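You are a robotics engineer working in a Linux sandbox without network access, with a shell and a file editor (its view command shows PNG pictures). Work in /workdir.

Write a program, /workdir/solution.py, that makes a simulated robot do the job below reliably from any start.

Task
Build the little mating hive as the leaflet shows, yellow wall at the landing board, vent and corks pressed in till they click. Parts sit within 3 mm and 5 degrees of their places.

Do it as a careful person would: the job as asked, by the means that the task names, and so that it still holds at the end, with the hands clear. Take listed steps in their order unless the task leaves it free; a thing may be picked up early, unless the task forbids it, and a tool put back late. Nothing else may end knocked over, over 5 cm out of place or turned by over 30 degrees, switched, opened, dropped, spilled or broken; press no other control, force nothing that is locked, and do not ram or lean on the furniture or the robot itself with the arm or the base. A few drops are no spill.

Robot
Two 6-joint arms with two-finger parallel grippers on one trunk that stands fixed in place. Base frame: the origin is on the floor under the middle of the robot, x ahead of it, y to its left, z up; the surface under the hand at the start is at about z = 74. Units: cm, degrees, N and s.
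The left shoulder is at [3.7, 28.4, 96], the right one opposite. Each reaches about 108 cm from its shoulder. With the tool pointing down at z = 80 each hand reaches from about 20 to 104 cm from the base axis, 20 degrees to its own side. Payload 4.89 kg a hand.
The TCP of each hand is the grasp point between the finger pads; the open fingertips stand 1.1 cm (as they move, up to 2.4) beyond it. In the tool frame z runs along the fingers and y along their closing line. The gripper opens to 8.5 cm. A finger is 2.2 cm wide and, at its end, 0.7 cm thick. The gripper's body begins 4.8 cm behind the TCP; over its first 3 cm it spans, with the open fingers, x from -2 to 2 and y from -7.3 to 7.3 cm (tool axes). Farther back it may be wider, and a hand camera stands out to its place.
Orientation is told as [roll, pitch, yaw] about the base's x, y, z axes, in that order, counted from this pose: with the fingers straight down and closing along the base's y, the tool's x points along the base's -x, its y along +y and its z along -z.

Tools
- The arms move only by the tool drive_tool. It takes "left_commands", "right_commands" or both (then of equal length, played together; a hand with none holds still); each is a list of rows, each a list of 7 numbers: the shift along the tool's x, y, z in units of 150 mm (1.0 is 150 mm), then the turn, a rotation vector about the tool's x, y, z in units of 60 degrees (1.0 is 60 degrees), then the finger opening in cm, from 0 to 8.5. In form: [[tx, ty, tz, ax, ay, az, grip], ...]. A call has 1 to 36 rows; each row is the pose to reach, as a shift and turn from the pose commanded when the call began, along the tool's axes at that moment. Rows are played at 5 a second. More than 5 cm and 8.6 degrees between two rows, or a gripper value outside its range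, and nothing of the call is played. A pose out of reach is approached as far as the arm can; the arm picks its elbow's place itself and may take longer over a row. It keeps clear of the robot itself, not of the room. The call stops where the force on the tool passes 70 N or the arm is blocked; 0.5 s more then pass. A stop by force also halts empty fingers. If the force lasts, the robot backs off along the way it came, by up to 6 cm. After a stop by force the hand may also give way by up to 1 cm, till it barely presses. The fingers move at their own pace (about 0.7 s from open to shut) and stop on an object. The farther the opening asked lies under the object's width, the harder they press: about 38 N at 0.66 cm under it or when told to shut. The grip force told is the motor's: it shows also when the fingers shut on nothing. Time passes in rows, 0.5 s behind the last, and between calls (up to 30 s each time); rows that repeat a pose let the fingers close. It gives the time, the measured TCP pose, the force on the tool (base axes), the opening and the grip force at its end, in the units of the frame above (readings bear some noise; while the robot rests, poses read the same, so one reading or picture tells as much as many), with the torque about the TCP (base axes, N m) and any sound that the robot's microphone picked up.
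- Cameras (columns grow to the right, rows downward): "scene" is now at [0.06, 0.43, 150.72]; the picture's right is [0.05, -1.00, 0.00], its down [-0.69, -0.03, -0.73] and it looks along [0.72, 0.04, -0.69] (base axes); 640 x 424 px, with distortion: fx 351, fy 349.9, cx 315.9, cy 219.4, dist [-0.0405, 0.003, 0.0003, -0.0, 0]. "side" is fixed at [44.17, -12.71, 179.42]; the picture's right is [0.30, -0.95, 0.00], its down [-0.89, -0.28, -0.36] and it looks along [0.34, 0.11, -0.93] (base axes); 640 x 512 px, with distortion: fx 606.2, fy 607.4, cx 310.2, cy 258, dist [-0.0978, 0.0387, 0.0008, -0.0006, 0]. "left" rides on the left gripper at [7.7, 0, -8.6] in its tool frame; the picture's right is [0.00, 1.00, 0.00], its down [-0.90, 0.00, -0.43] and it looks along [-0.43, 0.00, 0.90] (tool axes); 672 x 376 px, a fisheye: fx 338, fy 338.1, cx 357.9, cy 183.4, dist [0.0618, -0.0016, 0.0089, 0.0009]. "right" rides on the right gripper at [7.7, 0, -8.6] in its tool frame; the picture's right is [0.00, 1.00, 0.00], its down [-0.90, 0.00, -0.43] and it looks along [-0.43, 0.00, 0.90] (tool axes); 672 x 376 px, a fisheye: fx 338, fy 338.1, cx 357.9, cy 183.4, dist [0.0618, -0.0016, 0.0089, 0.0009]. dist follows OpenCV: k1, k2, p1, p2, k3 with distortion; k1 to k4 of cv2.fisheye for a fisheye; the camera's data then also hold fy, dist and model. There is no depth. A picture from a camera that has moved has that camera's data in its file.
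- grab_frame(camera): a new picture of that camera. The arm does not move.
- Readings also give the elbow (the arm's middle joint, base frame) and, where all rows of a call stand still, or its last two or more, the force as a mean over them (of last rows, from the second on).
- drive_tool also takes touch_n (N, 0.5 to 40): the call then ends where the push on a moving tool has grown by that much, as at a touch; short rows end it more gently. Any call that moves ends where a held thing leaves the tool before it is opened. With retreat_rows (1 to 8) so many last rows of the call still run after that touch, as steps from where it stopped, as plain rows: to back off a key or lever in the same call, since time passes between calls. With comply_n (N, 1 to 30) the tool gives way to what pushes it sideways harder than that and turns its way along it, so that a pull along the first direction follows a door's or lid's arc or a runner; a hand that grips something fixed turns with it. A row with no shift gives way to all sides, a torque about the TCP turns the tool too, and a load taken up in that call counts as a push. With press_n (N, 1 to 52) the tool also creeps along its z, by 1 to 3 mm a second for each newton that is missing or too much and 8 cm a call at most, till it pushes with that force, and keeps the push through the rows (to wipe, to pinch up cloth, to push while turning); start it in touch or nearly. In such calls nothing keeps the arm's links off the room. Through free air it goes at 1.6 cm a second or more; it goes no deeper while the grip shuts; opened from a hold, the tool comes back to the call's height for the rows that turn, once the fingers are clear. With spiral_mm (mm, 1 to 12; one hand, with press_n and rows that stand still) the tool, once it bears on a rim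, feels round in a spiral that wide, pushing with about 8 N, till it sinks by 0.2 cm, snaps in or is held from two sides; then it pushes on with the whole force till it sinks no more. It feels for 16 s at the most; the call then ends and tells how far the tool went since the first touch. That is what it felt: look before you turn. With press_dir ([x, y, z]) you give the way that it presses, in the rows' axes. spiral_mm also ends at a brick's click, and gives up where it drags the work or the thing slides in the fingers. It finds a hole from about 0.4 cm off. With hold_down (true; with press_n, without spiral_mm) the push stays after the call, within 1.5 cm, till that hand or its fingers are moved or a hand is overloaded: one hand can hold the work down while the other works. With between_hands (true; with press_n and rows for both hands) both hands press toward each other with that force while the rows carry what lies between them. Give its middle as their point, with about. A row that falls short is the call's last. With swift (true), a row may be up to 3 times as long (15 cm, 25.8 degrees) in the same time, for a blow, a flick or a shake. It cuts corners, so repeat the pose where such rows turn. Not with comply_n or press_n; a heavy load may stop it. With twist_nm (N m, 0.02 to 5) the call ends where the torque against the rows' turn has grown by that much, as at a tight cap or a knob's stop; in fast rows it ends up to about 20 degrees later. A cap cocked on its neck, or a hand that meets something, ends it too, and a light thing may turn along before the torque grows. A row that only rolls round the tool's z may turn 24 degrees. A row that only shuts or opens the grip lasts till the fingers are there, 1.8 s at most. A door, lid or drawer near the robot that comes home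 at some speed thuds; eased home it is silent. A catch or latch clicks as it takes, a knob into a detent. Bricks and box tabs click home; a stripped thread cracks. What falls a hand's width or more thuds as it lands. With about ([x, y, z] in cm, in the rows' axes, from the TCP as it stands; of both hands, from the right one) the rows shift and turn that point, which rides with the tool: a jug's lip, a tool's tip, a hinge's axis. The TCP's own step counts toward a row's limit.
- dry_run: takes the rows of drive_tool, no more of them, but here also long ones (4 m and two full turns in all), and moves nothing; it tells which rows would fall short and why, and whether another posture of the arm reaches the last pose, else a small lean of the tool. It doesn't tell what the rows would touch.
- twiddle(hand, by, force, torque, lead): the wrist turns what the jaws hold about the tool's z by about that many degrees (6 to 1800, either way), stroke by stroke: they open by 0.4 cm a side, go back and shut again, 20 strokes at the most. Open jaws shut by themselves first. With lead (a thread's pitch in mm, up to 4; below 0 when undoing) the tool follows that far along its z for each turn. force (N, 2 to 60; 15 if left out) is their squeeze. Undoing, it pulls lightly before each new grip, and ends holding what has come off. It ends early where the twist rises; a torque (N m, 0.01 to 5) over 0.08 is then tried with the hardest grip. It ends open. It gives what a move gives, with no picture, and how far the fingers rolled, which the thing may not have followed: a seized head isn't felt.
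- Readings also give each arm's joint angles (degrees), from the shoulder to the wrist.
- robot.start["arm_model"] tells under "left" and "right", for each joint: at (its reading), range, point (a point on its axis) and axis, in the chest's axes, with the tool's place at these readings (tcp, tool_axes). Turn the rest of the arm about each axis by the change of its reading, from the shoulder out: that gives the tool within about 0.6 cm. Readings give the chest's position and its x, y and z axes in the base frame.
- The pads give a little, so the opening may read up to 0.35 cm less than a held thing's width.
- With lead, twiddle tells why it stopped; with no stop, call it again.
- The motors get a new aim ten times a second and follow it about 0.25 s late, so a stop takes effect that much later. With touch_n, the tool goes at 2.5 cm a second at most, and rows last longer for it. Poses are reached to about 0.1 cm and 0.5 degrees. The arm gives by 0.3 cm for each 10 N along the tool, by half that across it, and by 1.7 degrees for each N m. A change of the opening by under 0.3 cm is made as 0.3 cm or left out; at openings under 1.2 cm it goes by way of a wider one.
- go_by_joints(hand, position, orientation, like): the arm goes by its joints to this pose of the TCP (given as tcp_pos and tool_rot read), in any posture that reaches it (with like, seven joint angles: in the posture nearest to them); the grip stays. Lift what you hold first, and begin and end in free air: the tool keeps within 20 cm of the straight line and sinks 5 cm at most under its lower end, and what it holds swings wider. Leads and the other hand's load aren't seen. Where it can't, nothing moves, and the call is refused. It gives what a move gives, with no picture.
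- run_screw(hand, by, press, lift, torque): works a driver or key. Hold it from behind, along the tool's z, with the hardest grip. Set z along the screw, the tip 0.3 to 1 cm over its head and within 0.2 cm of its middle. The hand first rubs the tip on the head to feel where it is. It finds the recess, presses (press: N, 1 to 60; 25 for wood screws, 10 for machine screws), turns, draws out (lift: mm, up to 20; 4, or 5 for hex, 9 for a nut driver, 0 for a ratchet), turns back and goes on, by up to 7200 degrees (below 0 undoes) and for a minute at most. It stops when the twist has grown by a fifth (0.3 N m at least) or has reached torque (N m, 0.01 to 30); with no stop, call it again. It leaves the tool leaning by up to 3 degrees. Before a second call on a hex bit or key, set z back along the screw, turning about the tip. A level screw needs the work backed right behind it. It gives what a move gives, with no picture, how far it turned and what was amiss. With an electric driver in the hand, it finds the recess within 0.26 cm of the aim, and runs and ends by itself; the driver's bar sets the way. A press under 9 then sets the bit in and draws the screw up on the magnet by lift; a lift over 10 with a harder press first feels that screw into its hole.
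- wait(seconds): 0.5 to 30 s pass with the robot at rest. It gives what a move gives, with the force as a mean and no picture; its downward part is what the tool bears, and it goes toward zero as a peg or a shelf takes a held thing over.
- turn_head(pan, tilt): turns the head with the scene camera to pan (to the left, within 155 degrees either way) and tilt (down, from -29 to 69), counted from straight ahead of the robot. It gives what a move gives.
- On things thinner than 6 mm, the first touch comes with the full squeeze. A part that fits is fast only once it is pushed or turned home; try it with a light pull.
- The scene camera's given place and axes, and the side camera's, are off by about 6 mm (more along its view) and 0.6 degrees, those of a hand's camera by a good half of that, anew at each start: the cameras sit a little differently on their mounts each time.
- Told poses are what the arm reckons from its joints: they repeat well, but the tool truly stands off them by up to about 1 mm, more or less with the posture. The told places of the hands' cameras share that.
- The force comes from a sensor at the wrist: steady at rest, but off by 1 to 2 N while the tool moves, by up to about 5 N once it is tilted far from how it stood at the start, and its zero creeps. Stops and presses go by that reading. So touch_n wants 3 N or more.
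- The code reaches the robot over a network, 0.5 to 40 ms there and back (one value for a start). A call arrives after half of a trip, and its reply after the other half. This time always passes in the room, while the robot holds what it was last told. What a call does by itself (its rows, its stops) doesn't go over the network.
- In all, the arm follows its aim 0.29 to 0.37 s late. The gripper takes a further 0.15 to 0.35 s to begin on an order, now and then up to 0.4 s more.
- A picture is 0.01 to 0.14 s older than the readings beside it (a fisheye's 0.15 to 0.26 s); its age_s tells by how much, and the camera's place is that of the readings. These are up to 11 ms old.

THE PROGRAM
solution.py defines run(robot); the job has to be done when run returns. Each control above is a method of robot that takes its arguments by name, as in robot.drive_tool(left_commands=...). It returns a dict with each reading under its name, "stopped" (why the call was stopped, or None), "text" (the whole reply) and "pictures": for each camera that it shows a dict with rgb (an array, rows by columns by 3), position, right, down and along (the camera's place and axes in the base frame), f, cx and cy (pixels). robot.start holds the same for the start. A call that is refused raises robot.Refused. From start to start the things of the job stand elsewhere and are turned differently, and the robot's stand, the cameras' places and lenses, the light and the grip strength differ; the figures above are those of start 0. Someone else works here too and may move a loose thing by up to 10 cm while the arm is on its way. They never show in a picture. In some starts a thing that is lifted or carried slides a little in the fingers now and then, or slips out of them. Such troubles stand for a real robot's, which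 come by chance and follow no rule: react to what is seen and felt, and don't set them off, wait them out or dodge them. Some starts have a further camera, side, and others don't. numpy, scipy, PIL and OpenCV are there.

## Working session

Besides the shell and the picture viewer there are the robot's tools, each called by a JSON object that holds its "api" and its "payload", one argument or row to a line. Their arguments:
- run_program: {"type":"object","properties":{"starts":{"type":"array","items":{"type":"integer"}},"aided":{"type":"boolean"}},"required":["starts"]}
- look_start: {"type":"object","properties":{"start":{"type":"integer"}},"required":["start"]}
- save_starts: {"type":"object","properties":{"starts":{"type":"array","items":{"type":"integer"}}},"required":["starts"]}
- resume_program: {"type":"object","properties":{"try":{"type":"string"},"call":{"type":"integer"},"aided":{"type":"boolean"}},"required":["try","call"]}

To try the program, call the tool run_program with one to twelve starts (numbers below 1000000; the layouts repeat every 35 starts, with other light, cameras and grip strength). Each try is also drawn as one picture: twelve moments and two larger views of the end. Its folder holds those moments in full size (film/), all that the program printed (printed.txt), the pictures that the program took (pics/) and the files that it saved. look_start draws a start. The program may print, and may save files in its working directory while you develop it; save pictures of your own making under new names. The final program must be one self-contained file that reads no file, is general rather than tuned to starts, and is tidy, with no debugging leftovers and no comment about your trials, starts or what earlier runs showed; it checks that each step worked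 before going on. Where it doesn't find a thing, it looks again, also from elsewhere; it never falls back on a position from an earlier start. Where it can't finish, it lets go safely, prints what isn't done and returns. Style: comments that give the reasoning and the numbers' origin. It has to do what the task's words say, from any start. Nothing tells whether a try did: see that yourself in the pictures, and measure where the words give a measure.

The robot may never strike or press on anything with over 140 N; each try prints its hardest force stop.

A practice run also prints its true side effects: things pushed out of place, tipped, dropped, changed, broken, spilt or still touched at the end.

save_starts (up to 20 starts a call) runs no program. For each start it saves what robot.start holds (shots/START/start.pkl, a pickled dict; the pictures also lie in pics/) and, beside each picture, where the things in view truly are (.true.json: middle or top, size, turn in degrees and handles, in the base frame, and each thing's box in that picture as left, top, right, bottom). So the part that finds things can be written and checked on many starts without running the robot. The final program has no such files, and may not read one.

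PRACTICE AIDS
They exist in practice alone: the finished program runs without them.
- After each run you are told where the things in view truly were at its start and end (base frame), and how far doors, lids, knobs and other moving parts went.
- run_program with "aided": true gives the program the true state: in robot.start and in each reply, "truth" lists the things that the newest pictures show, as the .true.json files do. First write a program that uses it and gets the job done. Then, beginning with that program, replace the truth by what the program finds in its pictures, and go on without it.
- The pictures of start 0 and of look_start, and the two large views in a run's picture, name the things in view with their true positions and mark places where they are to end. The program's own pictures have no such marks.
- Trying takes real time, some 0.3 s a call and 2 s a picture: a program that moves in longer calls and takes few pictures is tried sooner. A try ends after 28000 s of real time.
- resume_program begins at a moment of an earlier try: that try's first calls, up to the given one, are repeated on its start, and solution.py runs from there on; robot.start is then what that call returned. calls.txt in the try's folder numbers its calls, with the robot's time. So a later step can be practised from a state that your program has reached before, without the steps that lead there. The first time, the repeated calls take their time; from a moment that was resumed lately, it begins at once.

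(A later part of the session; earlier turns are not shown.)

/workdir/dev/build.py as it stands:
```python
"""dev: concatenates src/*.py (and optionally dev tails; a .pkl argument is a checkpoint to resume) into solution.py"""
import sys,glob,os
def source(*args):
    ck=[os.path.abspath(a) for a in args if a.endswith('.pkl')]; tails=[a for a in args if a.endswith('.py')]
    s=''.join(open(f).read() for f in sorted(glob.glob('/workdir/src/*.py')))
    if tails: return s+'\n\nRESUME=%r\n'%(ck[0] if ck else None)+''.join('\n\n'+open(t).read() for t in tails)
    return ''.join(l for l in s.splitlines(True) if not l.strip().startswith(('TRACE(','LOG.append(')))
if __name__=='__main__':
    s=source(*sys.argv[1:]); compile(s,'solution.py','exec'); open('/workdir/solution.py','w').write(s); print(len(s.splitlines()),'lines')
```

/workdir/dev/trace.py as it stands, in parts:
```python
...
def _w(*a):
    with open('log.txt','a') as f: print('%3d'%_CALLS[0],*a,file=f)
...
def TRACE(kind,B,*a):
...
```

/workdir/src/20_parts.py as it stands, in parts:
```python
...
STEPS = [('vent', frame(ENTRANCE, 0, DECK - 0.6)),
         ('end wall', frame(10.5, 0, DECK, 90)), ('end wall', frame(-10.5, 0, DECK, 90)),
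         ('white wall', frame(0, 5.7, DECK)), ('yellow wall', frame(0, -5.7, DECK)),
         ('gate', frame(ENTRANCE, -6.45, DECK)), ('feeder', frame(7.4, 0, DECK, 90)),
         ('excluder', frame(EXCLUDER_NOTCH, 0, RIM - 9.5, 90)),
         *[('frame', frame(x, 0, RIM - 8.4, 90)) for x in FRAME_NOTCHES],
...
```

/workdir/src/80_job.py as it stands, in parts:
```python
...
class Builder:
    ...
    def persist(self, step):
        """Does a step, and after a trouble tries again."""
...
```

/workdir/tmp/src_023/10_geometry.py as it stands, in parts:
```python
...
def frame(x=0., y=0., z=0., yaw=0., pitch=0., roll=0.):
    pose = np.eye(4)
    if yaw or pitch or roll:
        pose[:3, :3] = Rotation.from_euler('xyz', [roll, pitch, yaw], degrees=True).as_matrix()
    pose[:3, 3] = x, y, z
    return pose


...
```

```bash
cd /workdir && cat src/00_head.py src/20_parts.py src/30_arm.py
```

```text
"""Builds the mating hive of the leaflet with two arms and their hand cameras.

Units are cm, degrees and N.  A pose is a 4 x 4 matrix.
"""
import copy
import functools
import itertools
import re

import cv2
import numpy as np
from scipy.linalg import block_diag
from scipy.spatial import KDTree
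from scipy.spatial.transform import Rotation

TABLE = 74.0                                # height of the table top, as the task gives it


# ---------------------------------------------------------------- the parts
# All sizes were measured in the hand cameras' pictures.  A part's frame has its origin under
# the middle of its foot, x along its length and z up.  The floor's frame is the hive's: the
# landing board lies at -y and the feeder's rib at +x.

DECK, RIM, POST_TOP = 1.6, 11.2, 13.8       # tops of the floor plate, the walls and the posts
FRAME_NOTCHES, EXCLUDER_NOTCH = (-8.2, -5.0, -1.8, 1.4), 3.8
ENTRANCE = -3.4                             # x of the entrance, the gate and the vent's hole


class Shape:
    """Boxes and upright discs (x, y, radius, bottom, top), with round holes (x, y, radius, top).

    Where the upright corners are rounded, each is given as the disc of which it is the outer quarter.
    The edges are sampled once: each sample has a place, a direction and the normals of the two
    faces that meet in it.
    """

    def __init__(self, boxes=(), discs=(), holes=(), rounded=(), spacing=0.3, least=1):
        self.boxes = np.array(list(boxes) + [box(x - r, x + r, y - r, y + r, z0, z1) for x, y, r, z0, z1 in discs])
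        cores = [box(x - a * r, x + a * r, y - b * r, y + b * r, z0, z1) for x, y, r, z0, z1 in discs
                 for a, b in ((0.38, 0.92), (0.7, 0.7), (0.92, 0.38))]
        self.opaque = np.array(list(boxes) + cores)
        self.discs, self.holes, self.round = discs, holes, not boxes
        self.low, self.high = self.boxes[:, 0].min(0), self.boxes[:, 1].max(0)
        self.middle, self.radius = (self.low + self.high) / 2, norm(self.high - self.low) / 2
        samples = []
        for corners, way, ends in itertools.product(np.array(boxes, float), range(2 if rounded else 3),
                                                    itertools.product((0, 1), (0, 1))):
            axes = np.eye(3)[[way, (way + 1) % 3, (way + 2) % 3]]
            start = dot(axes, corners[[0, *ends]]) @ axes
            length = (corners[1] - corners[0])[way]
            for along in np.linspace(0, length, 2 * max(least, int(length / spacing)) + 1)[1::2]:
                samples.append([start + along * axes[0], axes[0], axes[1] * (2 * ends[0] - 1), axes[2] * (2 * ends[1] - 1)])
        rings = [(x, y, r, z, 1, up) for x, y, r, z0, z1 in discs for z, up in ((z0, -1), (z1, 1))]
        for x, y, r, z, outward, up in rings + [(*hole, -1, 1) for hole in holes]:
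            for angle in np.linspace(0, 2 * np.pi, 48, endpoint=False):
                spoke = np.array([np.cos(angle), np.sin(angle), 0])
                samples.append([[x, y, z] + r * spoke, [-spoke[1], spoke[0], 0], outward * spoke, [0, 0, up]])
        # A disc's side counts as 24 flat faces; the edge between two of them shows only as an outline.
        for (x, y, r, z0, z1), angle in itertools.product([*discs, *rounded], np.arange(7.5, 360, 15)):
            spoke, one, other = (frame(yaw=angle + turn)[:3, 0] for turn in (0, -7.5, 7.5))
            if min(spoke[:2] * [x, y]) >= 0:
                samples += [[[x, y, z] + r * spoke, [0, 0, 1], one, other] for z in np.arange(z0 + 0.2, z1 - 0.15, 0.2)]
        samples = np.array(samples, float)
        place, _, one, other = samples.transpose(1, 0, 2)
        # Where a neighbouring box carries a face on, there is no edge to see.
        self.edges = samples[~np.any([self.contains(place + 0.06 * side)
                                      for side in (one - other, other - one, one + other)], 0)]

    def contains(self, points):
        points = points[..., None, :]
        inside = ((points >= self.opaque[:, 0]) & (points <= self.opaque[:, 1])).all(-1).any(-1)
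        for x, y, r, z0, z1 in self.discs:
            inside |= (norm(points[..., 0, :2] - [x, y]) < r) & (points[..., 0, 2] >= z0) & (points[..., 0, 2] <= z1)
        for x, y, r, _ in self.holes:
            inside &= norm(points[..., 0, :2] - [x, y]) > r
        return inside

    def on_table(self, pose):
        """The pose at the height at which the shape touches the table.  The origin stands in for the floor's feet."""
        return raised(pose, TABLE - min(pose[2, 3], carry(pose, self.edges[:, 0])[:, 2].min()))

    def look_alikes(self):
        """The turns about its middle that leave the shape's outline much the same."""
        size, middle = self.high - self.low, frame(*self.middle)
        if self.round:
            turns = [frame(yaw=yaw, pitch=pitch) for pitch in range(0, 181, 45) for yaw in range(0, 360, 30 if pitch % 180 else 360)]
        else:
            turns = [turn for turn in (screw([0, 0, 0, *vector]) for vector in Rotation.create_group('O').as_rotvec(degrees=True))
                     if abs(abs(turn[:3, :3]) @ size - size).max() < 0.7]
        return [middle @ turn @ inverse(middle) for turn in turns]

    def plus(self, other, pose):
        """This shape with another one built in, which stands square to it."""
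        both = copy.copy(self)
        both.boxes = np.vstack([self.boxes, np.sort(carry(pose, other.boxes), 1)])
        both.opaque = np.vstack([self.opaque, np.sort(carry(pose, other.opaque), 1)])
        edges = other.edges @ pose[:3, :3].T
        edges[:, 0] += pose[:3, 3]
        both.edges = np.vstack([self.edges, edges])
        return both


def long_wall(front):
    """A long wall with notches for the frames and the excluder; the front one has entrance and rails."""
    cuts = [x + side * 0.91 for x in FRAME_NOTCHES for side in (-1, 1)] + [EXCLUDER_NOTCH - 0.36, EXCLUDER_NOTCH + 0.36]
    teeth = [box(x0, x1, -0.5, 0.5, 8.7, 9.6) for x0, x1 in np.reshape([-9.85, *cuts, 9.85], (-1, 2))]
    if not front:
        return teeth + [slab(9.85, 0.5, 0, 8.7)]
    rails = mirrored(2.3, 3.2, -1.3, -1.0, 0, 4.0, ys=(1,)) + mirrored(2.8, 3.2, -1.0, -0.5, 0, 4.0, ys=(1,))
    return teeth + [slab(9.85, 0.5, 1.3, 8.7), box(-9.85, ENTRANCE - 2, -0.5, 0.5, 0, 1.3),
                    box(ENTRANCE + 2, 9.85, -0.5, 0.5, 0, 1.3), *np.add(rails, [ENTRANCE, 0, 0])]


SHAPES = {
    'floor': Shape([slab(11.6, 6.8, 0.4, DECK), box(-7.6, 0.8, -9.8, -6.8, 0.4, DECK), box(4.4, 4.83, -4, 4, DECK, 2.4),
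                    *mirrored(9.95, 11.6, 5.15, 6.8, DECK, POST_TOP), *mirrored(9.35, 9.95, 6.25, 6.8, DECK, POST_TOP),
                    *mirrored(11.05, 11.6, 4.55, 5.15, DECK, POST_TOP), *mirrored(9.35, 9.95, 4.55, 5.15, DECK, POST_TOP)],
                   holes=[(ENTRANCE, 0, 1.52, DECK)]),
    'vent': Shape(discs=[(0, 0, 1.45, 0, 0.6), (0, 0, 2.0, 0.6, 0.9), (0, 0, 0.8, 0.9, 2.0)]),
    'end wall': Shape([slab(5.05, 0.5, 0, 9.6)], least=10),
    'yellow wall': Shape(long_wall(True)),
    'white wall': Shape(long_wall(False)),
    'gate': Shape([box(-2.7, 2.7, -0.2, 0.2, 0.9, 5.6), *mirrored(1.2, 2.7, -0.2, 0.2, 0, 0.9, ys=(1,))], spacing=0.15),
    'feeder': Shape([*mirrored(-3.9, 3.9, 2.15, 2.4, 0, 8.8, xs=(1,)), *mirrored(4.15, 4.4, -1.9, 1.9, 0, 8.8, ys=(1,)),
                     slab(4.15, 0.5, 0.3, 9.4)], rounded=[(x, y, 0.5, 0, 8.8) for x in (-3.9, 3.9) for y in (-1.9, 1.9)]),
    'excluder': Shape([slab(5.1, 0.3, 0, 8.6), slab(6.2, 0.3, 8.6, 9.5)]),
    'frame': Shape([slab(6.2, 0.85, 7.5, 8.4), *mirrored(4.2, 4.9, -0.8, 0.8, 0, 7.5, ys=(1,)), slab(4.2, 0.2, 0, 7.5)]),
    'crown board': Shape([slab(9.25, 6.2, 0, 0.7), *mirrored(9.25, 11.0, -4.45, 4.45, 0, 0.7, ys=(1,)), slab(0.8, 4.5, 0.7, 2.2)],
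                         holes=[(-5, 0, 1.2, 0.7), (5, 0, 1.2, 0.7)]),
    'cork': Shape(discs=[(0, 0, 1.15, 0, 0.6), (0, 0, 1.5, 0.6, 2.0)]),
    'roof': Shape([slab(12.45, 7.65, 0, 3.37), slab(12.55, 7.75, 3.37, 3.76), slab(3.9, 0.88, 3.76, 5.7)]),
}

# The racks that hold the parts which cannot stand alone.  Each begins with its plate, which lies on the table.
RACKS = {
    'end wall': [slab(5.0, 2.0, -0.5, 0), *mirrored(0.7, 2.5, 0.6, 1.3, 0, 2.5)],
    **dict.fromkeys(('yellow wall', 'white wall'), [slab(9.3, 2.3, -0.5, 0), *mirrored(7.2, 9.1, 0.6, 1.3, 0, 2.5)]),
    'gate': [slab(3.7, 1.5, -0.4, 0), *mirrored(-3.7, 3.7, 0.25, 1.5, 0, 1.6, xs=(1,))],
    'excluder': [slab(6.6, 2.0, -0.7, -0.2), *mirrored(5.3, 6.6, -1.6, 1.6, -0.2, 8.6, ys=(1,)),
                 *mirrored(5.3, 6.6, 0.4, 1.6, 8.6, 9.4)],
    'frame': [slab(6.6, 1.8, -1.8, -1.3), *mirrored(5.3, 6.6, -1.8, 1.8, -1.3, 7.5, ys=(1,))],
}

# The leaflet's steps from 2 on: each part with its place in the hive.
STEPS = [('vent', frame(ENTRANCE, 0, DECK - 0.6)),
         ('end wall', frame(10.5, 0, DECK, 90)), ('end wall', frame(-10.5, 0, DECK, 90)),
         ('white wall', frame(0, 5.7, DECK)), ('yellow wall', frame(0, -5.7, DECK)),
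         ('gate', frame(ENTRANCE, -6.45, DECK)), ('feeder', frame(7.4, 0, DECK, 90)),
         ('excluder', frame(EXCLUDER_NOTCH, 0, RIM - 9.5, 90)),
         *[('frame', frame(x, 0, RIM - 8.4, 90)) for x in FRAME_NOTCHES],
         ('crown board', frame(0, 0, RIM)), ('cork', frame(5, 0, RIM + 0.1)), ('cork', frame(-5, 0, RIM + 0.1)),
         ('roof', frame(0, 0, POST_TOP - 3.0))]

# The heights of a part's foot at which it may catch on its way down: post tops, rim, rails, notches, rib, holes.
ENTRIES = {
    'vent': (DECK,), 'end wall': (POST_TOP,), 'white wall': (POST_TOP,), 'yellow wall': (POST_TOP,),
    'gate': (DECK + 4.0,), 'feeder': (POST_TOP, RIM, 2.4), 'excluder': (RIM, RIM - 8.6), 'frame': (RIM, RIM - 7.5),
    'crown board': (POST_TOP,), 'cork': (RIM + 0.7,), 'roof': (POST_TOP,),
}


class Part:
    """A part and where it is.  While an arm holds it, its pose is the one in that arm's tool frame."""

    def __init__(self, name, pose, shape=None, arm=None):
        self.name, self.pose, self.arm = name, pose, arm
        self.shape = shape or SHAPES[name]
        self.support = self.hits = 0.0      # the share and the number of its edge samples that the last fit found
        self.home = pose                    # where it stood before it was last taken
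        self.grip, self.clicked, self.credit = None, False, 1.0

    def seen_from(self, view):
        return view.tools[self.arm] @ self.pose if self.arm else self.pose

    def solids(self):
        return solids(self.pose, self.shape.boxes)

    def middle(self):
        return carry(self.pose, self.shape.middle)

    def fallen(self):
        return not self.arm and self.pose[2, 2] < 0.999

    def merit(self):
        """Ranks guesses at a pose: a high share of edges found counts for more, the more edges there were to find."""
        return self.credit * self.support * self.hits ** 0.5


# ---------------------------------------------------------------- arm and hand

DOWN = np.diag([-1., 1., -1., 1.])          # the tool's axes with roll, pitch and yaw at zero
EYE = np.array([7.7, 0., -8.6])             # the hand camera in the tool frame
SHOULDER = np.array([6., 42., 96.])         # where the left arm's first two axes cross (arm_model)
WRIST_TO_TCP, WRIST_LINK, WRIST_OFFSET = 24.2, 10.0, 12.7      # from arm_model
UPPER_ARM, FOREARM, STRETCH = 42.5, 39.2, 81.4                 # the elbow keeps a bend
BEND, TWIST = 266.0, 168.0                  # the first wrist joint ends at 273, the last one at 175


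def tool(x, y, z, yaw=0., tilt=0.):
    """A tool pose.  A positive tilt points the fingers away from the camera's side."""
    return frame(x, y, z, yaw, -tilt) @ DOWN


def fingertip(gap):
    """How far the tips stand beyond the TCP: they swing on 5.9 cm links, from 2.4 shut to 1.1 open."""
    return np.sqrt(5.9 ** 2 - (gap / 2 - 0.5) ** 2) - 3.47


def finger_boxes(gap):
    """Pads, finger backs and links in the tool frame, measured in pictures of the other hand."""
    inner, tip = gap / 2, fingertip(gap)
    both = dict(xs=(1,), ys=(1, -1))
    return (mirrored(-1.1, 1.1, inner, inner + 0.65, tip - 3.75, tip, **both)
            + mirrored(-0.8, 0.8, inner + 0.65, inner + 1.25, tip - 3.75, tip - 0.65, **both)
            + mirrored(-1.35, 1.35, inner + 0.1, inner + 3.0, tip - 5.5, tip - 3.5, **both))


def hand_boxes(gap):
    """The whole hand: fingers, linkage, palm, body, the plug on one side and the camera on the other."""
    return finger_boxes(gap) + [
        *mirrored(-1.9, 1.9, gap / 2, 6.0 + 0.15 * gap, -8.0, fingertip(gap) - 5.2, xs=(1,)),
        slab(2.0, 6.0 + 0.15 * gap, -10.0, -4.8), slab(3.8, 4.2, -24.0, -9.5),
        box(-5.6, -3.0, -2.0, 2.0, -12.0, -7.9), box(6.2, 9.9, -4.5, 4.5, -12.5, -8.0)]


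def posture(side, poses):
    """Inverse kinematics as far as planning needs it, for one pose or many.

    Gives the distance that upper arm and forearm span, the angles of the last and the first wrist joint,
    the middle of the wrist and the horizontal axis that the shoulder, elbow and first wrist joint share.
    """
    sign = 1 if side == 'left' else -1
    along = poses[..., :3, 2]
    wrist = poses[..., :3, 3] - WRIST_TO_TCP * along
    out = wrist - SHOULDER * [1, sign, 1]
    azimuth = np.arctan2(out[..., 1], out[..., 0]) + sign * np.arcsin(
        WRIST_OFFSET / np.maximum(norm(out[..., :2]), WRIST_OFFSET))
    axis = np.stack([-np.sin(azimuth), np.cos(azimuth), 0 * azimuth], -1)
    link = unit(np.cross(along, axis))
    span, forward, back = out - WRIST_LINK * link + sign * WRIST_OFFSET * axis, np.cross(axis, [0, 0, 1]), -poses[..., :3, 0]
    stretch = norm(span)
    twist = np.degrees(np.arctan2(dot(back, np.cross(link, along)), dot(back, link)))
    bend = np.degrees(np.arctan2(dot(span, forward), span[..., 2]) + np.arctan2(link[..., 2], dot(link, forward))
                      + np.arccos(np.clip((stretch ** 2 + FOREARM ** 2 - UPPER_ARM ** 2) / (2 * stretch * FOREARM), -1, 1)))
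    return stretch, twist, bend, wrist - WRIST_LINK * link, sign * axis


def spare_reach(side, poses, passing=False):
    """By how many cm the arm could reach farther; below 0 where a pose is out of its range.

    The wrist joints come nearer to their ends only in passing, so that there is a way out of every pose.
    """
    stretch, twist, bend, _, axis = posture(side, poses)
    # The wrist loses a degree of freedom where the tool points along the elbow's axis.
    wrist = np.min([TWIST - abs(twist), BEND - bend, 50 * (0.92 - abs(dot(axis, poses[..., :3, 2])))], 0)
    return np.minimum(STRETCH - stretch, wrist + [0, 5][passing])


def arm_solids(side, pose, gap):
    """The hand and the wrist's housings (12 cm thick), which come low when the tool tilts outward."""
    *_, wrist, axis = posture(side, pose)
    housing = frame(*wrist, yaw=np.degrees(np.arctan2(axis[1], axis[0])))
    return joined([solids(pose, hand_boxes(gap)), solids(housing, [box(-6, 18, -6, 6, -6, 6)])])


def blend(first, second, turn, count):
    """Poses along a straight line, turning about the vertical by the given angle on the way."""
    start, end = Rotation.from_matrix(first[:3, :3]), Rotation.from_matrix(second[:3, :3])
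    rest = (start.inv() * Rotation.from_euler('z', -turn, degrees=True) * end).as_rotvec()
    share = np.linspace(0, 1, count + 1)[1:, None]
    poses = np.tile(np.eye(4), (count, 1, 1))
    poses[:, :3, :3] = (Rotation.from_euler('z', share * turn, degrees=True) * start
                        * Rotation.from_rotvec(share * rest)).as_matrix()
    poses[:, :3, 3] = first[:3, 3] + share * (second[:3, 3] - first[:3, 3])
    return poses


def line(side, first, second, step=4.5):
    """Rows from one pose to another, turning the way round that the last joint allows."""
    def bearing(pose):
        _, twist, *_, axis = posture(side, pose)
        forward = np.degrees(np.arctan2(axis[1], axis[0])) - (90 if side == 'left' else -90)
        return wrap(forward) + twist

    turn = turn_between(first, second)
    turn += 360 * round((bearing(second) - bearing(first) - turn) / 360)
    lean = norm(between(frame(yaw=turn) @ first, second)[3:])
    count = max(norm(second[:3, 3] - first[:3, 3]) / step, np.hypot(turn, 1.5 * lean) / 7.5)
    return list(blend(first, second, turn, int(count) + 1))


class Trouble(Exception):
    """A step did not go as it should."""


FAULTS = Trouble, LookupError, ValueError, cv2.error        # a picture that shows nothing to fit is a trouble, too


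class Arm:
    """One arm: keeps the pose it was told to take, as the rows of a call count from there."""

    def __init__(self, robot, side):
        self.robot, self.side = robot, side
        self.holding = 0.0                  # the width of what the fingers hold
        self.heard = set()
        self.note(robot.start)
        self.aim = self.pose
        self.opening = min(8.5, self.gap)
        self.mount = np.zeros(6)            # how the camera sits off its told place
        self.cast = None                    # the table's hue in this camera

    def note(self, reply):
        roll, pitch, yaw = reply[self.side + '_tool_rot']
        self.pose = frame(*reply[self.side + '_tcp_pos'], yaw, pitch, roll) @ DOWN
        self.force = np.array(reply.get(self.side + '_mean force', reply[self.side + '_contact_force']), float)
        self.torque = np.array(reply[self.side + '_wrist_torque'], float)
        self.gap = reply[self.side + '_finger_gap']
        self.stopped = reply['stopped']
        self.heard.update(re.findall(r'\w+', ' '.join(re.findall(r'heard: (.*)', reply['text']))))

    def play(self, poses, opening=None, **options):
        """Runs through the poses.  True if nothing stopped the arm on the way."""
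        if opening is not None:
            self.opening = float(np.clip(opening, 0, 8.5))
        while poses:
            rows = []
            for pose in poses[:36]:
                rows.append(between(self.aim, pose))
                if norm(rows[-1][3:]) > 130:                    # a rotation vector wraps at 180
                    break
            commands = [[*map(float, row[:3] / 15), *map(float, row[3:] / 60), self.opening] for row in rows]
            try:
                self.note(self.robot.drive_tool(**{self.side + '_commands': commands}, **options))
            except self.robot.Refused as refusal:
                raise Trouble('a move of the %s arm was refused: %s' % (self.side, refusal)) from refusal
            ended = self.stopped or 'press_n' in options
            self.aim, poses = (self.pose, []) if ended else (poses[len(rows) - 1], poses[len(rows):])
            if self.holding and (self.gap < self.holding - 0.35 or 'left the tool' in (self.stopped or '')):
                self.holding = 0.0
                raise Trouble('the part slipped out of the %s hand' % self.side)
        return not self.stopped

    def move(self, pose, opening=None, step=4.5, rest=1, **options):
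        return self.play(line(self.side, self.aim, pose, step) + [pose] * rest, opening, **options)

    def recount(self):
        """In free air the arm stands within 0.1 cm and 0.5 degrees of its aim.  If not, a stop or a press has shifted the aim."""
        error = between(self.aim, self.pose)
        lost = norm(error[:3]) > 0.13 or norm(error[3:]) > 0.6
        if lost:
            self.aim = self.pose
        return lost

    def sweep(self, poses, opening=None):
        """A move through free air, which nothing should stop.  It ends at rest, so that a picture can follow."""
        goal = poses[-1]
        for _ in range(3):
            if not self.play(poses + [goal] * 4, opening):
                break
            self.recount()
            if norm(between(goal, self.aim)[:3]) < 0.7:
                return
            poses = line(self.side, self.aim, goal, 2.0)
        raise Trouble('the %s arm did not arrive: %s' % (self.side, self.stopped))

    def rise(self, height):
        self.sweep(line(self.side, self.aim, raised(self.aim, height), 2.0))

    def line_up(self, pose):
        """A short, exact move in free air."""
        for _ in range(2):
            if not self.move(pose, step=2.0, rest=2) or not self.recount():
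                break

    def grasp(self, width):
        """Shuts the fingers.  True if they stop at that width; the pads give by up to 0.35 cm."""
        self.play([self.aim], 0)
        self.holding = self.gap if -0.4 < self.gap - width < 0.25 else 0.0
        return self.holding > 0

    def release(self, opening):
        self.holding = 0.0
        self.play([self.aim], opening)
```

```bash
cd /workdir && cp -r src tmp/src_024pre && cat > dev/x_hop.py <<'EOF'
# dev only: does STEPS_TO_DO steps, with the feeder's seat offset sideways so that it has to feel for it
STEPS_TO_DO=1; _seat_pose0=Builder.seat_pose
def _seat_pose(s,views,name,seat):
    p=_seat_pose0(s,views,name,seat)
    if name=='feeder': _w('INDUCED offset'); return p@frame(0,OFFSET,0)
    return p
OFFSET=0.35
Builder.seat_pose=_seat_pose
def _build(s):
    for _ in range(STEPS_TO_DO):
        TRACE('step',s,s.built,STEPS[s.built][0]); s.persist(s.build_in)
Builder.build=_build
EOF
sed -n 236,242p runs/023_start128/calls.txt; ./py dev/build.py dev/trace.py dev/x_hop.py runs/023_start128/ck239.pkl; cat dev/evalsurvey.py
```

```text
236 567.1 s drive_tool
237 569.1 s drive_tool
238 569.2 s grab_frame
239 569.2 s grab_frame
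240 574.9 s drive_tool
241 578.8 s drive_tool
242 578.8 s grab_frame
2441 lines
import sys,re,os; sys.path.insert(0,'dev')
from lib import *
import lib
def one(run):
    s=int(run.split('start')[-1]); t=time.time(); LOG.clear()
    V,arms=run_views(run,0,26); V=V[:8]; B=Bench(); fingers=[]
    for a in arms.values():
        own=[v for v in V if v.arm is a]; a.cast=find_cast(own); fingers.append(find_mount(a,own))
    B.take_stock(V,fingers); T=truth_parts(LAY[s%35]); o=[]
    for p in B.parts:
        q=min((q for q in T if q.name==p.name),key=lambda q:norm(q.pose[:2,3]-p.pose[:2,3])); e=norm(q.pose[:2,3]-p.pose[:2,3])
        a=0 if p.shape.round else min(abs(wrap(heading(p.pose@t)-heading(q.pose))) for t in turns(p.name))
        if e>.3 or a>1.5 or p.support<.55: o.append('%s e%.2f a%.1f s%.2f'%(p.name,e,a,p.support))
    pickle.dump(' '.join(LOG),open(f'tmp/survlog_{s}.pkl','wb'))
    return '%s %.0fs missing %s pads %s foreign %d | %s'%(run,time.time()-t,B.missing(),np.array([f.support for f in fingers]),len(B.foreign),'; '.join(o))
if __name__=='__main__':
    from multiprocessing import Pool
    for r in Pool(2).imap(one,sys.argv[1:]): print(r,flush=True)
```

{"api": "resume_program", "payload": {
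  "try": "023_start128",
  "call": 239,
  "aided": true
}}

```text
start 128: the program ran to its end; ended at 670 s after 48 calls; force stops 0; side effects: none; picture: runs/024_start128/film.png
truly, at the start (base frame, cm): hive floor middle [81.5, 25.0, 80.9], turned 72.0 degrees; yellow front wall middle [84.2, 4.7, 79.3], turned 180.0 degrees; white long wall middle [84.2, 8.9, 79.3], turned -180.0 degrees; end wall middle [77.8, 0.1, 79.3], turned -90.0 degrees; end wall middle [90.6, 0.1, 79.3], turned -90.0 degrees; comb frame middle [87.0, -6.8, 80.0], turned -90.0 degrees; comb frame middle [87.0, -10.4, 80.0], turned -90.0 degrees; comb frame middle [87.0, -14.0, 80.0], turned -90.0 degrees; comb frame middle [87.0, -17.6, 80.0], turned -90.0 degrees; queen excluder middle [75.8, -12.2, 79.4], turned 0.0 degrees; feeder tub middle [62.6, -1.0, 78.7], turned 1.0 degrees; entrance gate middle [65.2, 11.0, 77.2], turned -90.0 degrees; crown board middle [86.4, 47.3, 75.1], turned -1.0 degrees; hive roof middle [73.5, 64.3, 76.9], turned -6.0 degrees; vent insert middle [65.4, 28.8, 75.0], turned -103.0 degrees; cork stopper middle [63.5, 44.7, 75.0], turned 124.0 degrees
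truly, at the end (base frame, cm): hive floor middle [64.5, -14.6, 80.9], turned -90.0 degrees; yellow front wall middle [59.8, -14.7, 80.4], turned -90.0 degrees; white long wall middle [71.6, -14.6, 80.4], turned -90.0 degrees; end wall middle [66.0, -25.1, 80.4], turned -90.0 degrees; end wall middle [65.9, -4.2, 80.4], turned -89.0 degrees; comb frame middle [87.0, -6.8, 80.0], turned -90.0 degrees; comb frame middle [87.0, -10.4, 80.0], turned -90.0 degrees; comb frame middle [87.0, -14.0, 80.0], turned -90.0 degrees; comb frame middle [87.0, -17.6, 80.0], turned -90.0 degrees; queen excluder middle [75.8, -12.2, 79.4], turned 0.0 degrees; feeder tub middle [65.9, -22.0, 80.3], turned 90.0 degrees; entrance gate middle [59.4, -11.3, 78.4], turned -89.0 degrees; crown board middle [86.4, 47.3, 75.1], turned -1.0 degrees; hive roof middle [73.5, 64.3, 76.9], turned -6.0 degrees; vent insert middle [65.9, -11.2, 75.9], turned -102.0 degrees; cork stopper middle [63.5, 44.7, 75.0], turned 124.0 degrees
Not built in: excluder, frame, frame, frame, frame, crown board, cork, cork, roof
```

```bash
cd /workdir && cut -c1-200 runs/024_start128/log.txt; sed -n 90,118p runs/023_start128/log.txt | cut -c1-200
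```

```text
239 STEP 6 feeder t=525
240 PLAN feeder (70.05 -35.97 74.00 y0.2) right grip [ 0.    0.   10.63] tilt 0 drop 0 cost 0.1
242   sight#242 feeder  sup 0.70 hits 130 [ 0.   -0.    0.    0.    0.   -0.01] TRUE-est [-0.05 -0.13  0.  ] yaw -0.2 tilt 0 (est 0.0) z [74.0, 83.4]
251   sight#251 floor  sup 0.54 hits 380 [ 0.01 -0.02  0.    0.   -0.   -0.12] TRUE-est [0.02 0.05 0.  ] yaw -0.3 tilt 0 (est 0.0) z [74.0, 87.8]
251    agree [array([ 0.06,  0.21,  0.05,  0.03, -0.13, -0.07])] 0.73
251   sight#251 feeder held sup 0.52 hits 199 + [ 0.01  0.08  0.22 -0.    0.08 -0.06] TRUE-est [ 0.01 -0.05 -0.09] yaw -0.2 tilt 0 (est 0.2) z [92.0, 101.4]
251    slid 0.52 [0.02 0.05 0.24 0.04 0.2  0.03] TRUE-est [-0.   -0.02 -0.11] yaw -0.3 tilt 0 (est 0.3) z [92.0, 101.4]
251    slid 0.52 [ 0.02  0.06  1.74 -0.25 -0.01  0.01] TRUE-est [ 0.01 -0.05 -0.11] yaw -0.3 tilt 0 (est 0.2) z [92.0, 101.4]
251 INDUCED offset
272    bears 0.75 [-0.71 -0.2   5.64  0.02  4.    2.  ] 0.14 0.0 [0. 0.]
274    bears 0.75 [-0.08 -0.4   4.75  6.04  5.96  2.  ] -0.24 0.0 [0.2 0.2]
281    bears -0.0 [ -0.11   0.43   3.44 -14.05  -7.92   0.  ] 0.6 0.0 [-0.2 -0.2]
285   sight#285 floor  sup 0.51 hits 297 [-0.05 -0.01  0.    0.   -0.   -0.03] TRUE-est [0.07 0.06 0.  ] yaw -0.3 tilt 0 (est 0.0) z [74.0, 87.8]
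285    agree [array([ 0.1 ,  0.18,  0.03,  0.04, -0.17, -0.06])] 0.71
285   sight#285 feeder  sup 0.66 hits 223 + [-0.07  0.03  0.   -0.   -0.   -0.17] TRUE-est [-0.01 -0.11  0.  ] yaw -0.1 tilt 0 (est 0.0) z [75.6, 85.0]
285    slid 0.65 [-0.12  0.05 -0.58 -0.03  0.64 -0.18] TRUE-est [-0.01 -0.13 -0.02] yaw -0.1 tilt 0 (est 0.6) z [75.6, 85.0]
285    off seat 0.21 feeder TRUE [ 0.  -0.1 -0. ] yaw 0.0 tilt 0
287 END t=628
239 STEP 6 feeder t=974
240 PLAN feeder (70.05 -35.97 74.00 y0.2) right grip [ 0.    0.   10.63] tilt 0 drop 0 cost 0.1
242   sight#242 feeder  sup 0.67 hits 133 [ 0.02 -0.04  0.    0.    0.   -0.05] TRUE-est [-0.07 -0.09  0.  ] yaw -0.2 tilt 0 (est 0.0) z [74.0, 83.4]
251   sight#251 floor  sup 0.54 hits 382 [ 0.01 -0.03  0.    0.   -0.   -0.16] TRUE-est [0.02 0.06 0.  ] yaw -0.3 tilt 0 (est 0.0) z [74.0, 87.8]
251    agree [array([ 0.04,  0.16,  0.07, -0.05, -0.17, -0.06])] 0.73
251   sight#251 feeder held sup 0.40 hits 128 + [ 0.02  0.06  0.22  0.05 -0.18 -0.  ] TRUE-est [-0.03 -0.03 -0.17] yaw -0.3 tilt 0 (est 0.2) z [91.9, 101.4]
251    slid 0.43 [ 0.04  0.03  0.25 -0.    0.84  0.03] TRUE-est [-0.13 -0.   -0.2 ] yaw -0.3 tilt 0 (est 1.0) z [91.9, 101.4]
251    slid 0.49 [ 0.02 -0.13  0.26 -1.28 -0.32  0.31] TRUE-est [-0.02  0.06 -0.21] yaw -0.6 tilt 0 (est 1.2) z [91.9, 101.4]
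272    bears 0.75 [-0.13 -0.74  4.21  6.05  9.97 -0.  ] -0.46 0.0 [0. 0.]
273    bears 0.75 [-0.8  -1.52  5.2  -3.02 -3.98 -2.  ] 0.54 0.0 [0.1 0. ]
274    bears 0.75 [ -0.93  -1.17   4.95  -9.08 -13.95  -6.  ] 1.08 0.0 [0.1 0.1]
275    bears 0.75 [ -1.69   0.38   4.62  18.9  -19.1    3.  ] 1.8 0.0 [ 0.1 -0.1]
276    bears 0.75 [ -0.48   0.68   4.05  28.86 -26.16   2.  ] 1.74 0.0 [ 0.1 -0.2]
277    bears 0.75 [ -0.73  -0.05   5.05   4.92 -14.03  -1.  ] 0.97 0.0 [0.1 0. ]
278    bears 0.75 [ -0.71  -1.6    5.24  -2.13 -23.99  -8.  ] 1.36 0.0 [0.1 0.2]
279    bears 0.75 [ -0.87  -1.3    4.91   3.93 -12.02  -3.  ] 0.97 0.0 [0.1 0.3]
280    bears 0.75 [ -0.16   1.23   4.27  16.88 -22.09   2.  ] 1.27 0.0 [0.1 0.1]
281    bears 0.75 [ -1.53   0.86   4.81   9.92 -15.05   2.  ] 1.46 0.0 [ 0.1 -0.1]
282    bears 0.75 [-0.56  0.46  4.62 18.97 -6.1   2.  ] 0.58 0.0 [ 0.1 -0.3]
283    bears 0.75 [ 0.35 -0.49  4.47 13.97 -6.08 -5.  ] 0.13 0.0 [ 0.1 -0.1]
284    bears 0.75 [-0.41 -1.68  5.51 -5.04 -7.97 -4.  ] 0.5 0.0 [0.3 0.1]
285    bears 0.75 [-0.88 -0.4   5.45  2.99 -1.02  1.  ] 0.42 0.0 [0.3 0. ]
290   sight#290 floor  sup 0.53 hits 402 [-0.   -0.02  0.    0.   -0.   -0.09] TRUE-est [ 0.02 -0.03  0.  ] yaw -0.2 tilt 0 (est 0.0) z [74.0, 87.8]
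290    agree [array([ 0.07,  0.18,  0.08, -0.01, -0.21, -0.08])] 0.71
290   sight#290 feeder held sup 0.46 hits 156 + [-0.03  0.01 -0.01  0.02  0.06 -0.01] TRUE-est [-0.04  0.03 -0.13] yaw -0.4 tilt 2 (est 0.1) z [91.6, 101.1]
290    slid 0.46 [-0.03  0.01 -0.01  0.02  0.06 -0.01] TRUE-est [-0.04  0.03 -0.13] yaw -0.4 tilt 2 (est 0.1) z [91.6, 101.1]
290    slid 0.47 [-0.04  0.04 -0.01  0.14  0.15 -0.28] TRUE-est [-0.04  0.01 -0.14] yaw -0.1 tilt 2 (est 0.3) z [91.6, 101.1]
311    bears 0.75 [-1.3  -0.54  4.83  4.97 -7.02 -0.  ] 0.97 0.0 [0. 0.]
312    bears 0.75 [ -0.32  -1.4    4.95  -4.07 -18.98  -6.  ] 1.02 0.0 [0.  0.1]
```

```bash
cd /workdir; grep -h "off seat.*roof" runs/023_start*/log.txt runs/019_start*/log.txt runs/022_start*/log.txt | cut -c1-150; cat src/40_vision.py
```

```text
878    off seat 0.14 roof TRUE [-0.1   0.    0.03] yaw 0.0 tilt 0
595    off seat 0.06 roof TRUE [-0.1  -0.1   0.03] yaw 0.0 tilt 0
537    off seat 0.22 roof TRUE [-0.07  0.1   0.03] yaw 0.0 tilt 0
543    off seat 0.20 roof TRUE [0.   0.   0.03] yaw 0.0 tilt 0
661    off seat 0.23 roof TRUE [0.1  0.2  0.03] yaw 0.0 tilt 0
563    off seat 0.65 roof TRUE [-0.1  -0.1   0.03] yaw 0.0 tilt 0
533    off seat 0.31 roof TRUE [-0.02 -0.1   0.03] yaw 0.0 tilt 0
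550    off seat 0.26 roof TRUE [-0.2   0.1   0.03] yaw 0.0 tilt 0
546    off seat 0.25 roof TRUE [-0.15 -0.05  0.03] yaw 0.0 tilt 0
541    off seat 0.06 roof TRUE [-0.2   0.1   0.03] yaw 0.0 tilt 0
525    off seat 0.21 roof TRUE [-0.1   0.2   0.03] yaw 0.0 tilt 0
554    off seat 0.07 roof TRUE [0.1  0.2  0.03] yaw 0.0 tilt 0
518    off seat 0.46 roof TRUE [0.1  0.1  0.03] yaw 0.0 tilt 0
541    off seat 0.15 roof TRUE [-0.2   0.2   0.03] yaw 0.0 tilt 0
673    off seat 0.29 roof TRUE [-0.1   0.1   0.03] yaw 0.0 tilt 0
530    off seat 0.43 roof TRUE [-0.1   0.1   0.03] yaw 0.0 tilt 0
572    off seat 0.23 roof TRUE [0.   0.   0.03] yaw 0.0 tilt 0
549    off seat 0.20 roof TRUE [-0.1  -0.1   0.03] yaw 0.0 tilt 0
525    off seat 0.21 roof TRUE [0.1  0.   0.03] yaw 0.0 tilt 0
504    off seat 0.67 roof TRUE [-0.2   0.1   0.03] yaw 1.0 tilt 0
649    off seat 0.27 roof TRUE [0.   0.   0.03] yaw -1.0 tilt 0
863    off seat 0.08 roof TRUE [-0.1   0.1   0.03] yaw 0.0 tilt 0
716    off seat 0.15 roof TRUE [-0.2   0.2   0.03] yaw 0.0 tilt 0


# ---------------------------------------------------------------- pictures

class View:
    """One picture of a hand's fisheye camera, with the tools' poses at that moment."""

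    def __init__(self, arm, picture, arms):
        self.arm, self.gap, self.picture = arm, arm.gap, picture
        self.tools = {each: each.pose for each in arms}
        self.hands = joined([solids(arm.pose, hand_boxes(arm.gap)[:-1])]
                            + [arm_solids(other.side, other.pose, other.gap) for other in arms if other is not arm])
        self.mount = np.zeros(6)            # how this one picture is off, beyond the camera's mount
        self.image = cv2.GaussianBlur(picture['rgb'].astype(np.float32), (0, 0), 0.6)
        self.usable = np.pad(np.ones(np.subtract(self.image.shape[:2], 14), np.uint8), 7)      # without a border
        self.told = frame(*picture['position'])
        axes = np.stack([picture['right'], picture['down'], picture['along']], 1)
        self.told[:3, :3] = Rotation.from_matrix(axes).as_matrix()

    def camera(self):
        return self.told @ screw(self.arm.mount + self.mount)

    def pixels(self, points):
        """Projects points that are given in the camera's frame."""
        lens = self.picture
        radius = np.maximum(norm(points[..., :2]), 1e-9)
        angle = np.arctan2(radius, points[..., 2])
        scale = angle * np.polyval([*lens['dist'][::-1], 1], angle ** 2) / radius
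        return points[..., :2] * scale[..., None] * [lens['f'], lens['fy']] + [lens['cx'], lens['cy']]

    def project(self, points):
        return self.pixels(carry(inverse(self.camera()), points))

    def inside(self, pixels):
        pixels = np.clip(pixels + 0.5, 0, np.array(self.usable.shape[::-1]) - 1).astype(int)
        return self.usable[pixels[..., 1], pixels[..., 0]] > 0

    def rays(self, pixels):
        """The directions in the base frame in which some pixels look."""
        lens = self.picture
        flat = (pixels - [lens['cx'], lens['cy']]) / [lens['f'], lens['fy']]
        angle = norm(flat)
        for _ in range(5):
            angle = norm(flat) / np.polyval([*lens['dist'][::-1], 1], angle ** 2)
        return np.dstack([unit(flat) * np.sin(angle)[..., None], np.cos(angle)]) @ self.camera()[:3, :3].T

    def depth_map(self, rows):
        """For each pixel, the distance to the nearest of the solids, their outlines widened by a few pixels."""
        height, width = self.image.shape[:2]
        rays = self.rays(np.stack(np.meshgrid(np.arange(1, width, 3), np.arange(1, height, 3)), -1))
        found = depths(self.camera()[:3, 3], rays.reshape(-1, 3), rows).reshape(rays.shape[:2])
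        return cv2.resize(cv2.erode(found.astype(np.float32), np.ones((3, 3))), (width, height), interpolation=cv2.INTER_NEAREST)


def sample(image, pixels, method=cv2.INTER_LINEAR):
    return cv2.remap(image, pixels.astype(np.float32), None, method)


def visible_edges(view, part, others):
    """The edge samples of a part that the view shows, each with a weight."""
    pose, eye = part.seen_from(view), view.camera()[:3, 3]
    place, along, one, other = part.shape.edges.transpose(1, 0, 2)
    to_eye = unit(carry(inverse(pose), eye) - place)
    facing = np.stack([dot(to_eye, one), dot(to_eye, other)])
    points = carry(pose, place)
    shown = np.where(dot(one, other) > 0.5, facing.prod(0) < 0, facing.max(0) > 0.1)
    index = np.nonzero(shown & (abs(dot(to_eye, along)) < 0.93) & view.inside(view.project(points)))[0]
    outside = carry(pose, place + 0.07 * (one + other))
    index = index[~hidden(eye, outside[index], joined([solids(pose, part.shape.opaque), others]))]
    # An outline shows better than a crease between two faces of one colour.
    return part.shape.edges[index], np.where(facing.min(0)[index] < 0, 1.0, 0.5)


def measure_edges(view, pose, edges, reach):
    """Looks across each edge sample for the nearest clear change of colour, up to reach pixels away.

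    Gives the offsets found, their contrasts, the samples' places in the camera's frame and by how
    many pixels an offset changes for each cm that such a place moves.
    """
    relative = inverse(view.camera()) @ pose
    place = carry(relative, edges[:, 0])
    along = edges[:, 1] @ relative[:3, :3].T
    across = unit(np.cross(place, along))
    pixel = view.pixels(place)
    tangent = unit(view.pixels(place + 0.01 * along) - pixel)
    normal = tangent[:, ::-1] * [1, -1]
    slope = across * dot(view.pixels(place + 0.01 * across) - pixel, normal)[:, None] / 0.01
    steps = np.arange(-reach - 1, reach + 1.01, 0.5)
    track = pixel[:, None] + steps[:, None] * normal[:, None]
    profile = sum(sample(view.image, track + k * tangent[:, None], cv2.INTER_CUBIC) for k in (-1.5, 0, 1.5)) / 3
    change = np.sqrt(np.mean((profile[:, 2:] - profile[:, :-2]) ** 2, 2))
    before, here, after = change[:, :-2], change[:, 1:-1], change[:, 2:]
    peaks = np.where((here > before) & (here >= after), here, 0)
    best = (np.arange(len(pixel)), (peaks * np.exp(-(steps[2:-2] / reach) ** 2)).argmax(1))
    offset = steps[2:-2][best[1]] + np.clip(
        0.25 * (before - after)[best] / np.minimum((before - 2 * here + after)[best], -1e-6), -0.25, 0.25)
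    # A camera's blur spreads light into the dark, so a clear edge shows 0.3 pixels toward its dark side.
    first, last = (profile.mean(2)[best[0], np.clip(best[1] + 2 + k, 0, len(steps) - 1)] for k in (-4, 4))
    return offset - 0.3 * np.clip(3 * (first - last) / (first + last + 1), -1, 1), peaks[best], place, slope


def doubt(*sizes, about=np.eye(4)):
    """How far off a pose may be: three shifts and three turns, along the axes of a frame within the part."""
    axes, lever = about[:3, :3], np.radians(np.cross(about[:3, 3], about[:3, :3].T).T)
    return np.block([[axes, lever], [0 * axes, axes]]) * sizes


STANDING = doubt(0.7, 0.7, 0.05, 0.05, 0.05, 5.0)
EXACT = doubt(*[0.005] * 6)
MOUNT_DOUBT = doubt(0.3, 0.3, 0.3, 0.25, 0.25, 0.25)        # a camera on its mount, as the task gives it


def fit(views, doubts, scenery, cameras=(), reaches=(6, 4, 2.5, 1.5), means=None):
    """Moves parts until their edges lie on the pictures' edges: robust least squares, coarse to fine.

    doubts maps each part to how far off its present pose (or the one in means) may be.  scenery(view, part)
    gives the solids that may hide it.  The mounts of the given cameras (arms or single views) are fitted as well.
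    """
    parts = list(doubts)
    starts = means or [part.pose for part in parts]
    spreads = block_diag(*doubts.values(), *[MOUNT_DOUBT] * len(cameras))
    prior = inverse(spreads @ spreads.T)
    sights = []
    for view, (slot, part) in itertools.product(views, enumerate(parts)):
        if part.name != 'pads' or part.arm is view.arm:
            edges, weights = visible_edges(view, part, scenery(view, part))
            if len(edges):
                sights.append((view, slot, edges, weights))
    if not sights:
        for part in parts:
            part.support = part.hits = 0.0
        return
    for reach in reaches:
        terms = []
        for view, slot, edges, weights in sights:
            pose = parts[slot].seen_from(view)
            offset, contrast, place, slope = measure_edges(view, pose, edges, reach)
            own = slope @ (inverse(view.camera()) @ pose)[:3, :3]
            rows, columns = np.hstack([own, np.radians(np.cross(edges[:, 0], own))]), np.arange(6) + 6 * slot
            for index, camera in enumerate(cameras, len(parts)):
                if camera in (view, view.arm):
                    rows = np.hstack([rows, -slope, -np.radians(np.cross(place, slope))])
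                    columns = np.r_[columns, np.arange(6) + 6 * index]
            terms.append((rows, columns, offset, weights * np.clip((contrast - 2) / 12, 0, 1)))
        moved = np.concatenate([between(start, part.pose) for start, part in zip(starts, parts)] + [each.mount for each in cameras])
        step = np.zeros(len(prior))
        for _ in range(6):
            normal, pull = prior.copy(), -prior @ moved
            for rows, columns, offset, weight in terms:
                weighted = rows.T * weight / (1 + ((offset - rows @ step[columns]) / (0.3 * reach)) ** 2)
                normal[np.ix_(columns, columns)] += weighted @ rows
                pull[columns] += weighted @ offset
            step = np.linalg.solve(normal, pull)
        for part, motion in zip(parts, step.reshape(-1, 6)):
            part.pose = part.pose @ screw(motion)
        for camera, motion in zip(cameras, step.reshape(-1, 6)[len(parts):]):
            camera.mount = camera.mount + motion
    found, expected = np.zeros((2, len(parts)))
    for (_, slot, _, weights), (rows, columns, offset, weight) in zip(sights, terms):
        found[slot] += weight @ np.exp(-(offset - rows @ step[columns]) ** 2)
        expected[slot] += weights.sum()
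    for part, hits, total in zip(parts, found, expected):
        part.support, part.hits = hits / (total + 10), hits             # a handful of samples proves nothing
```

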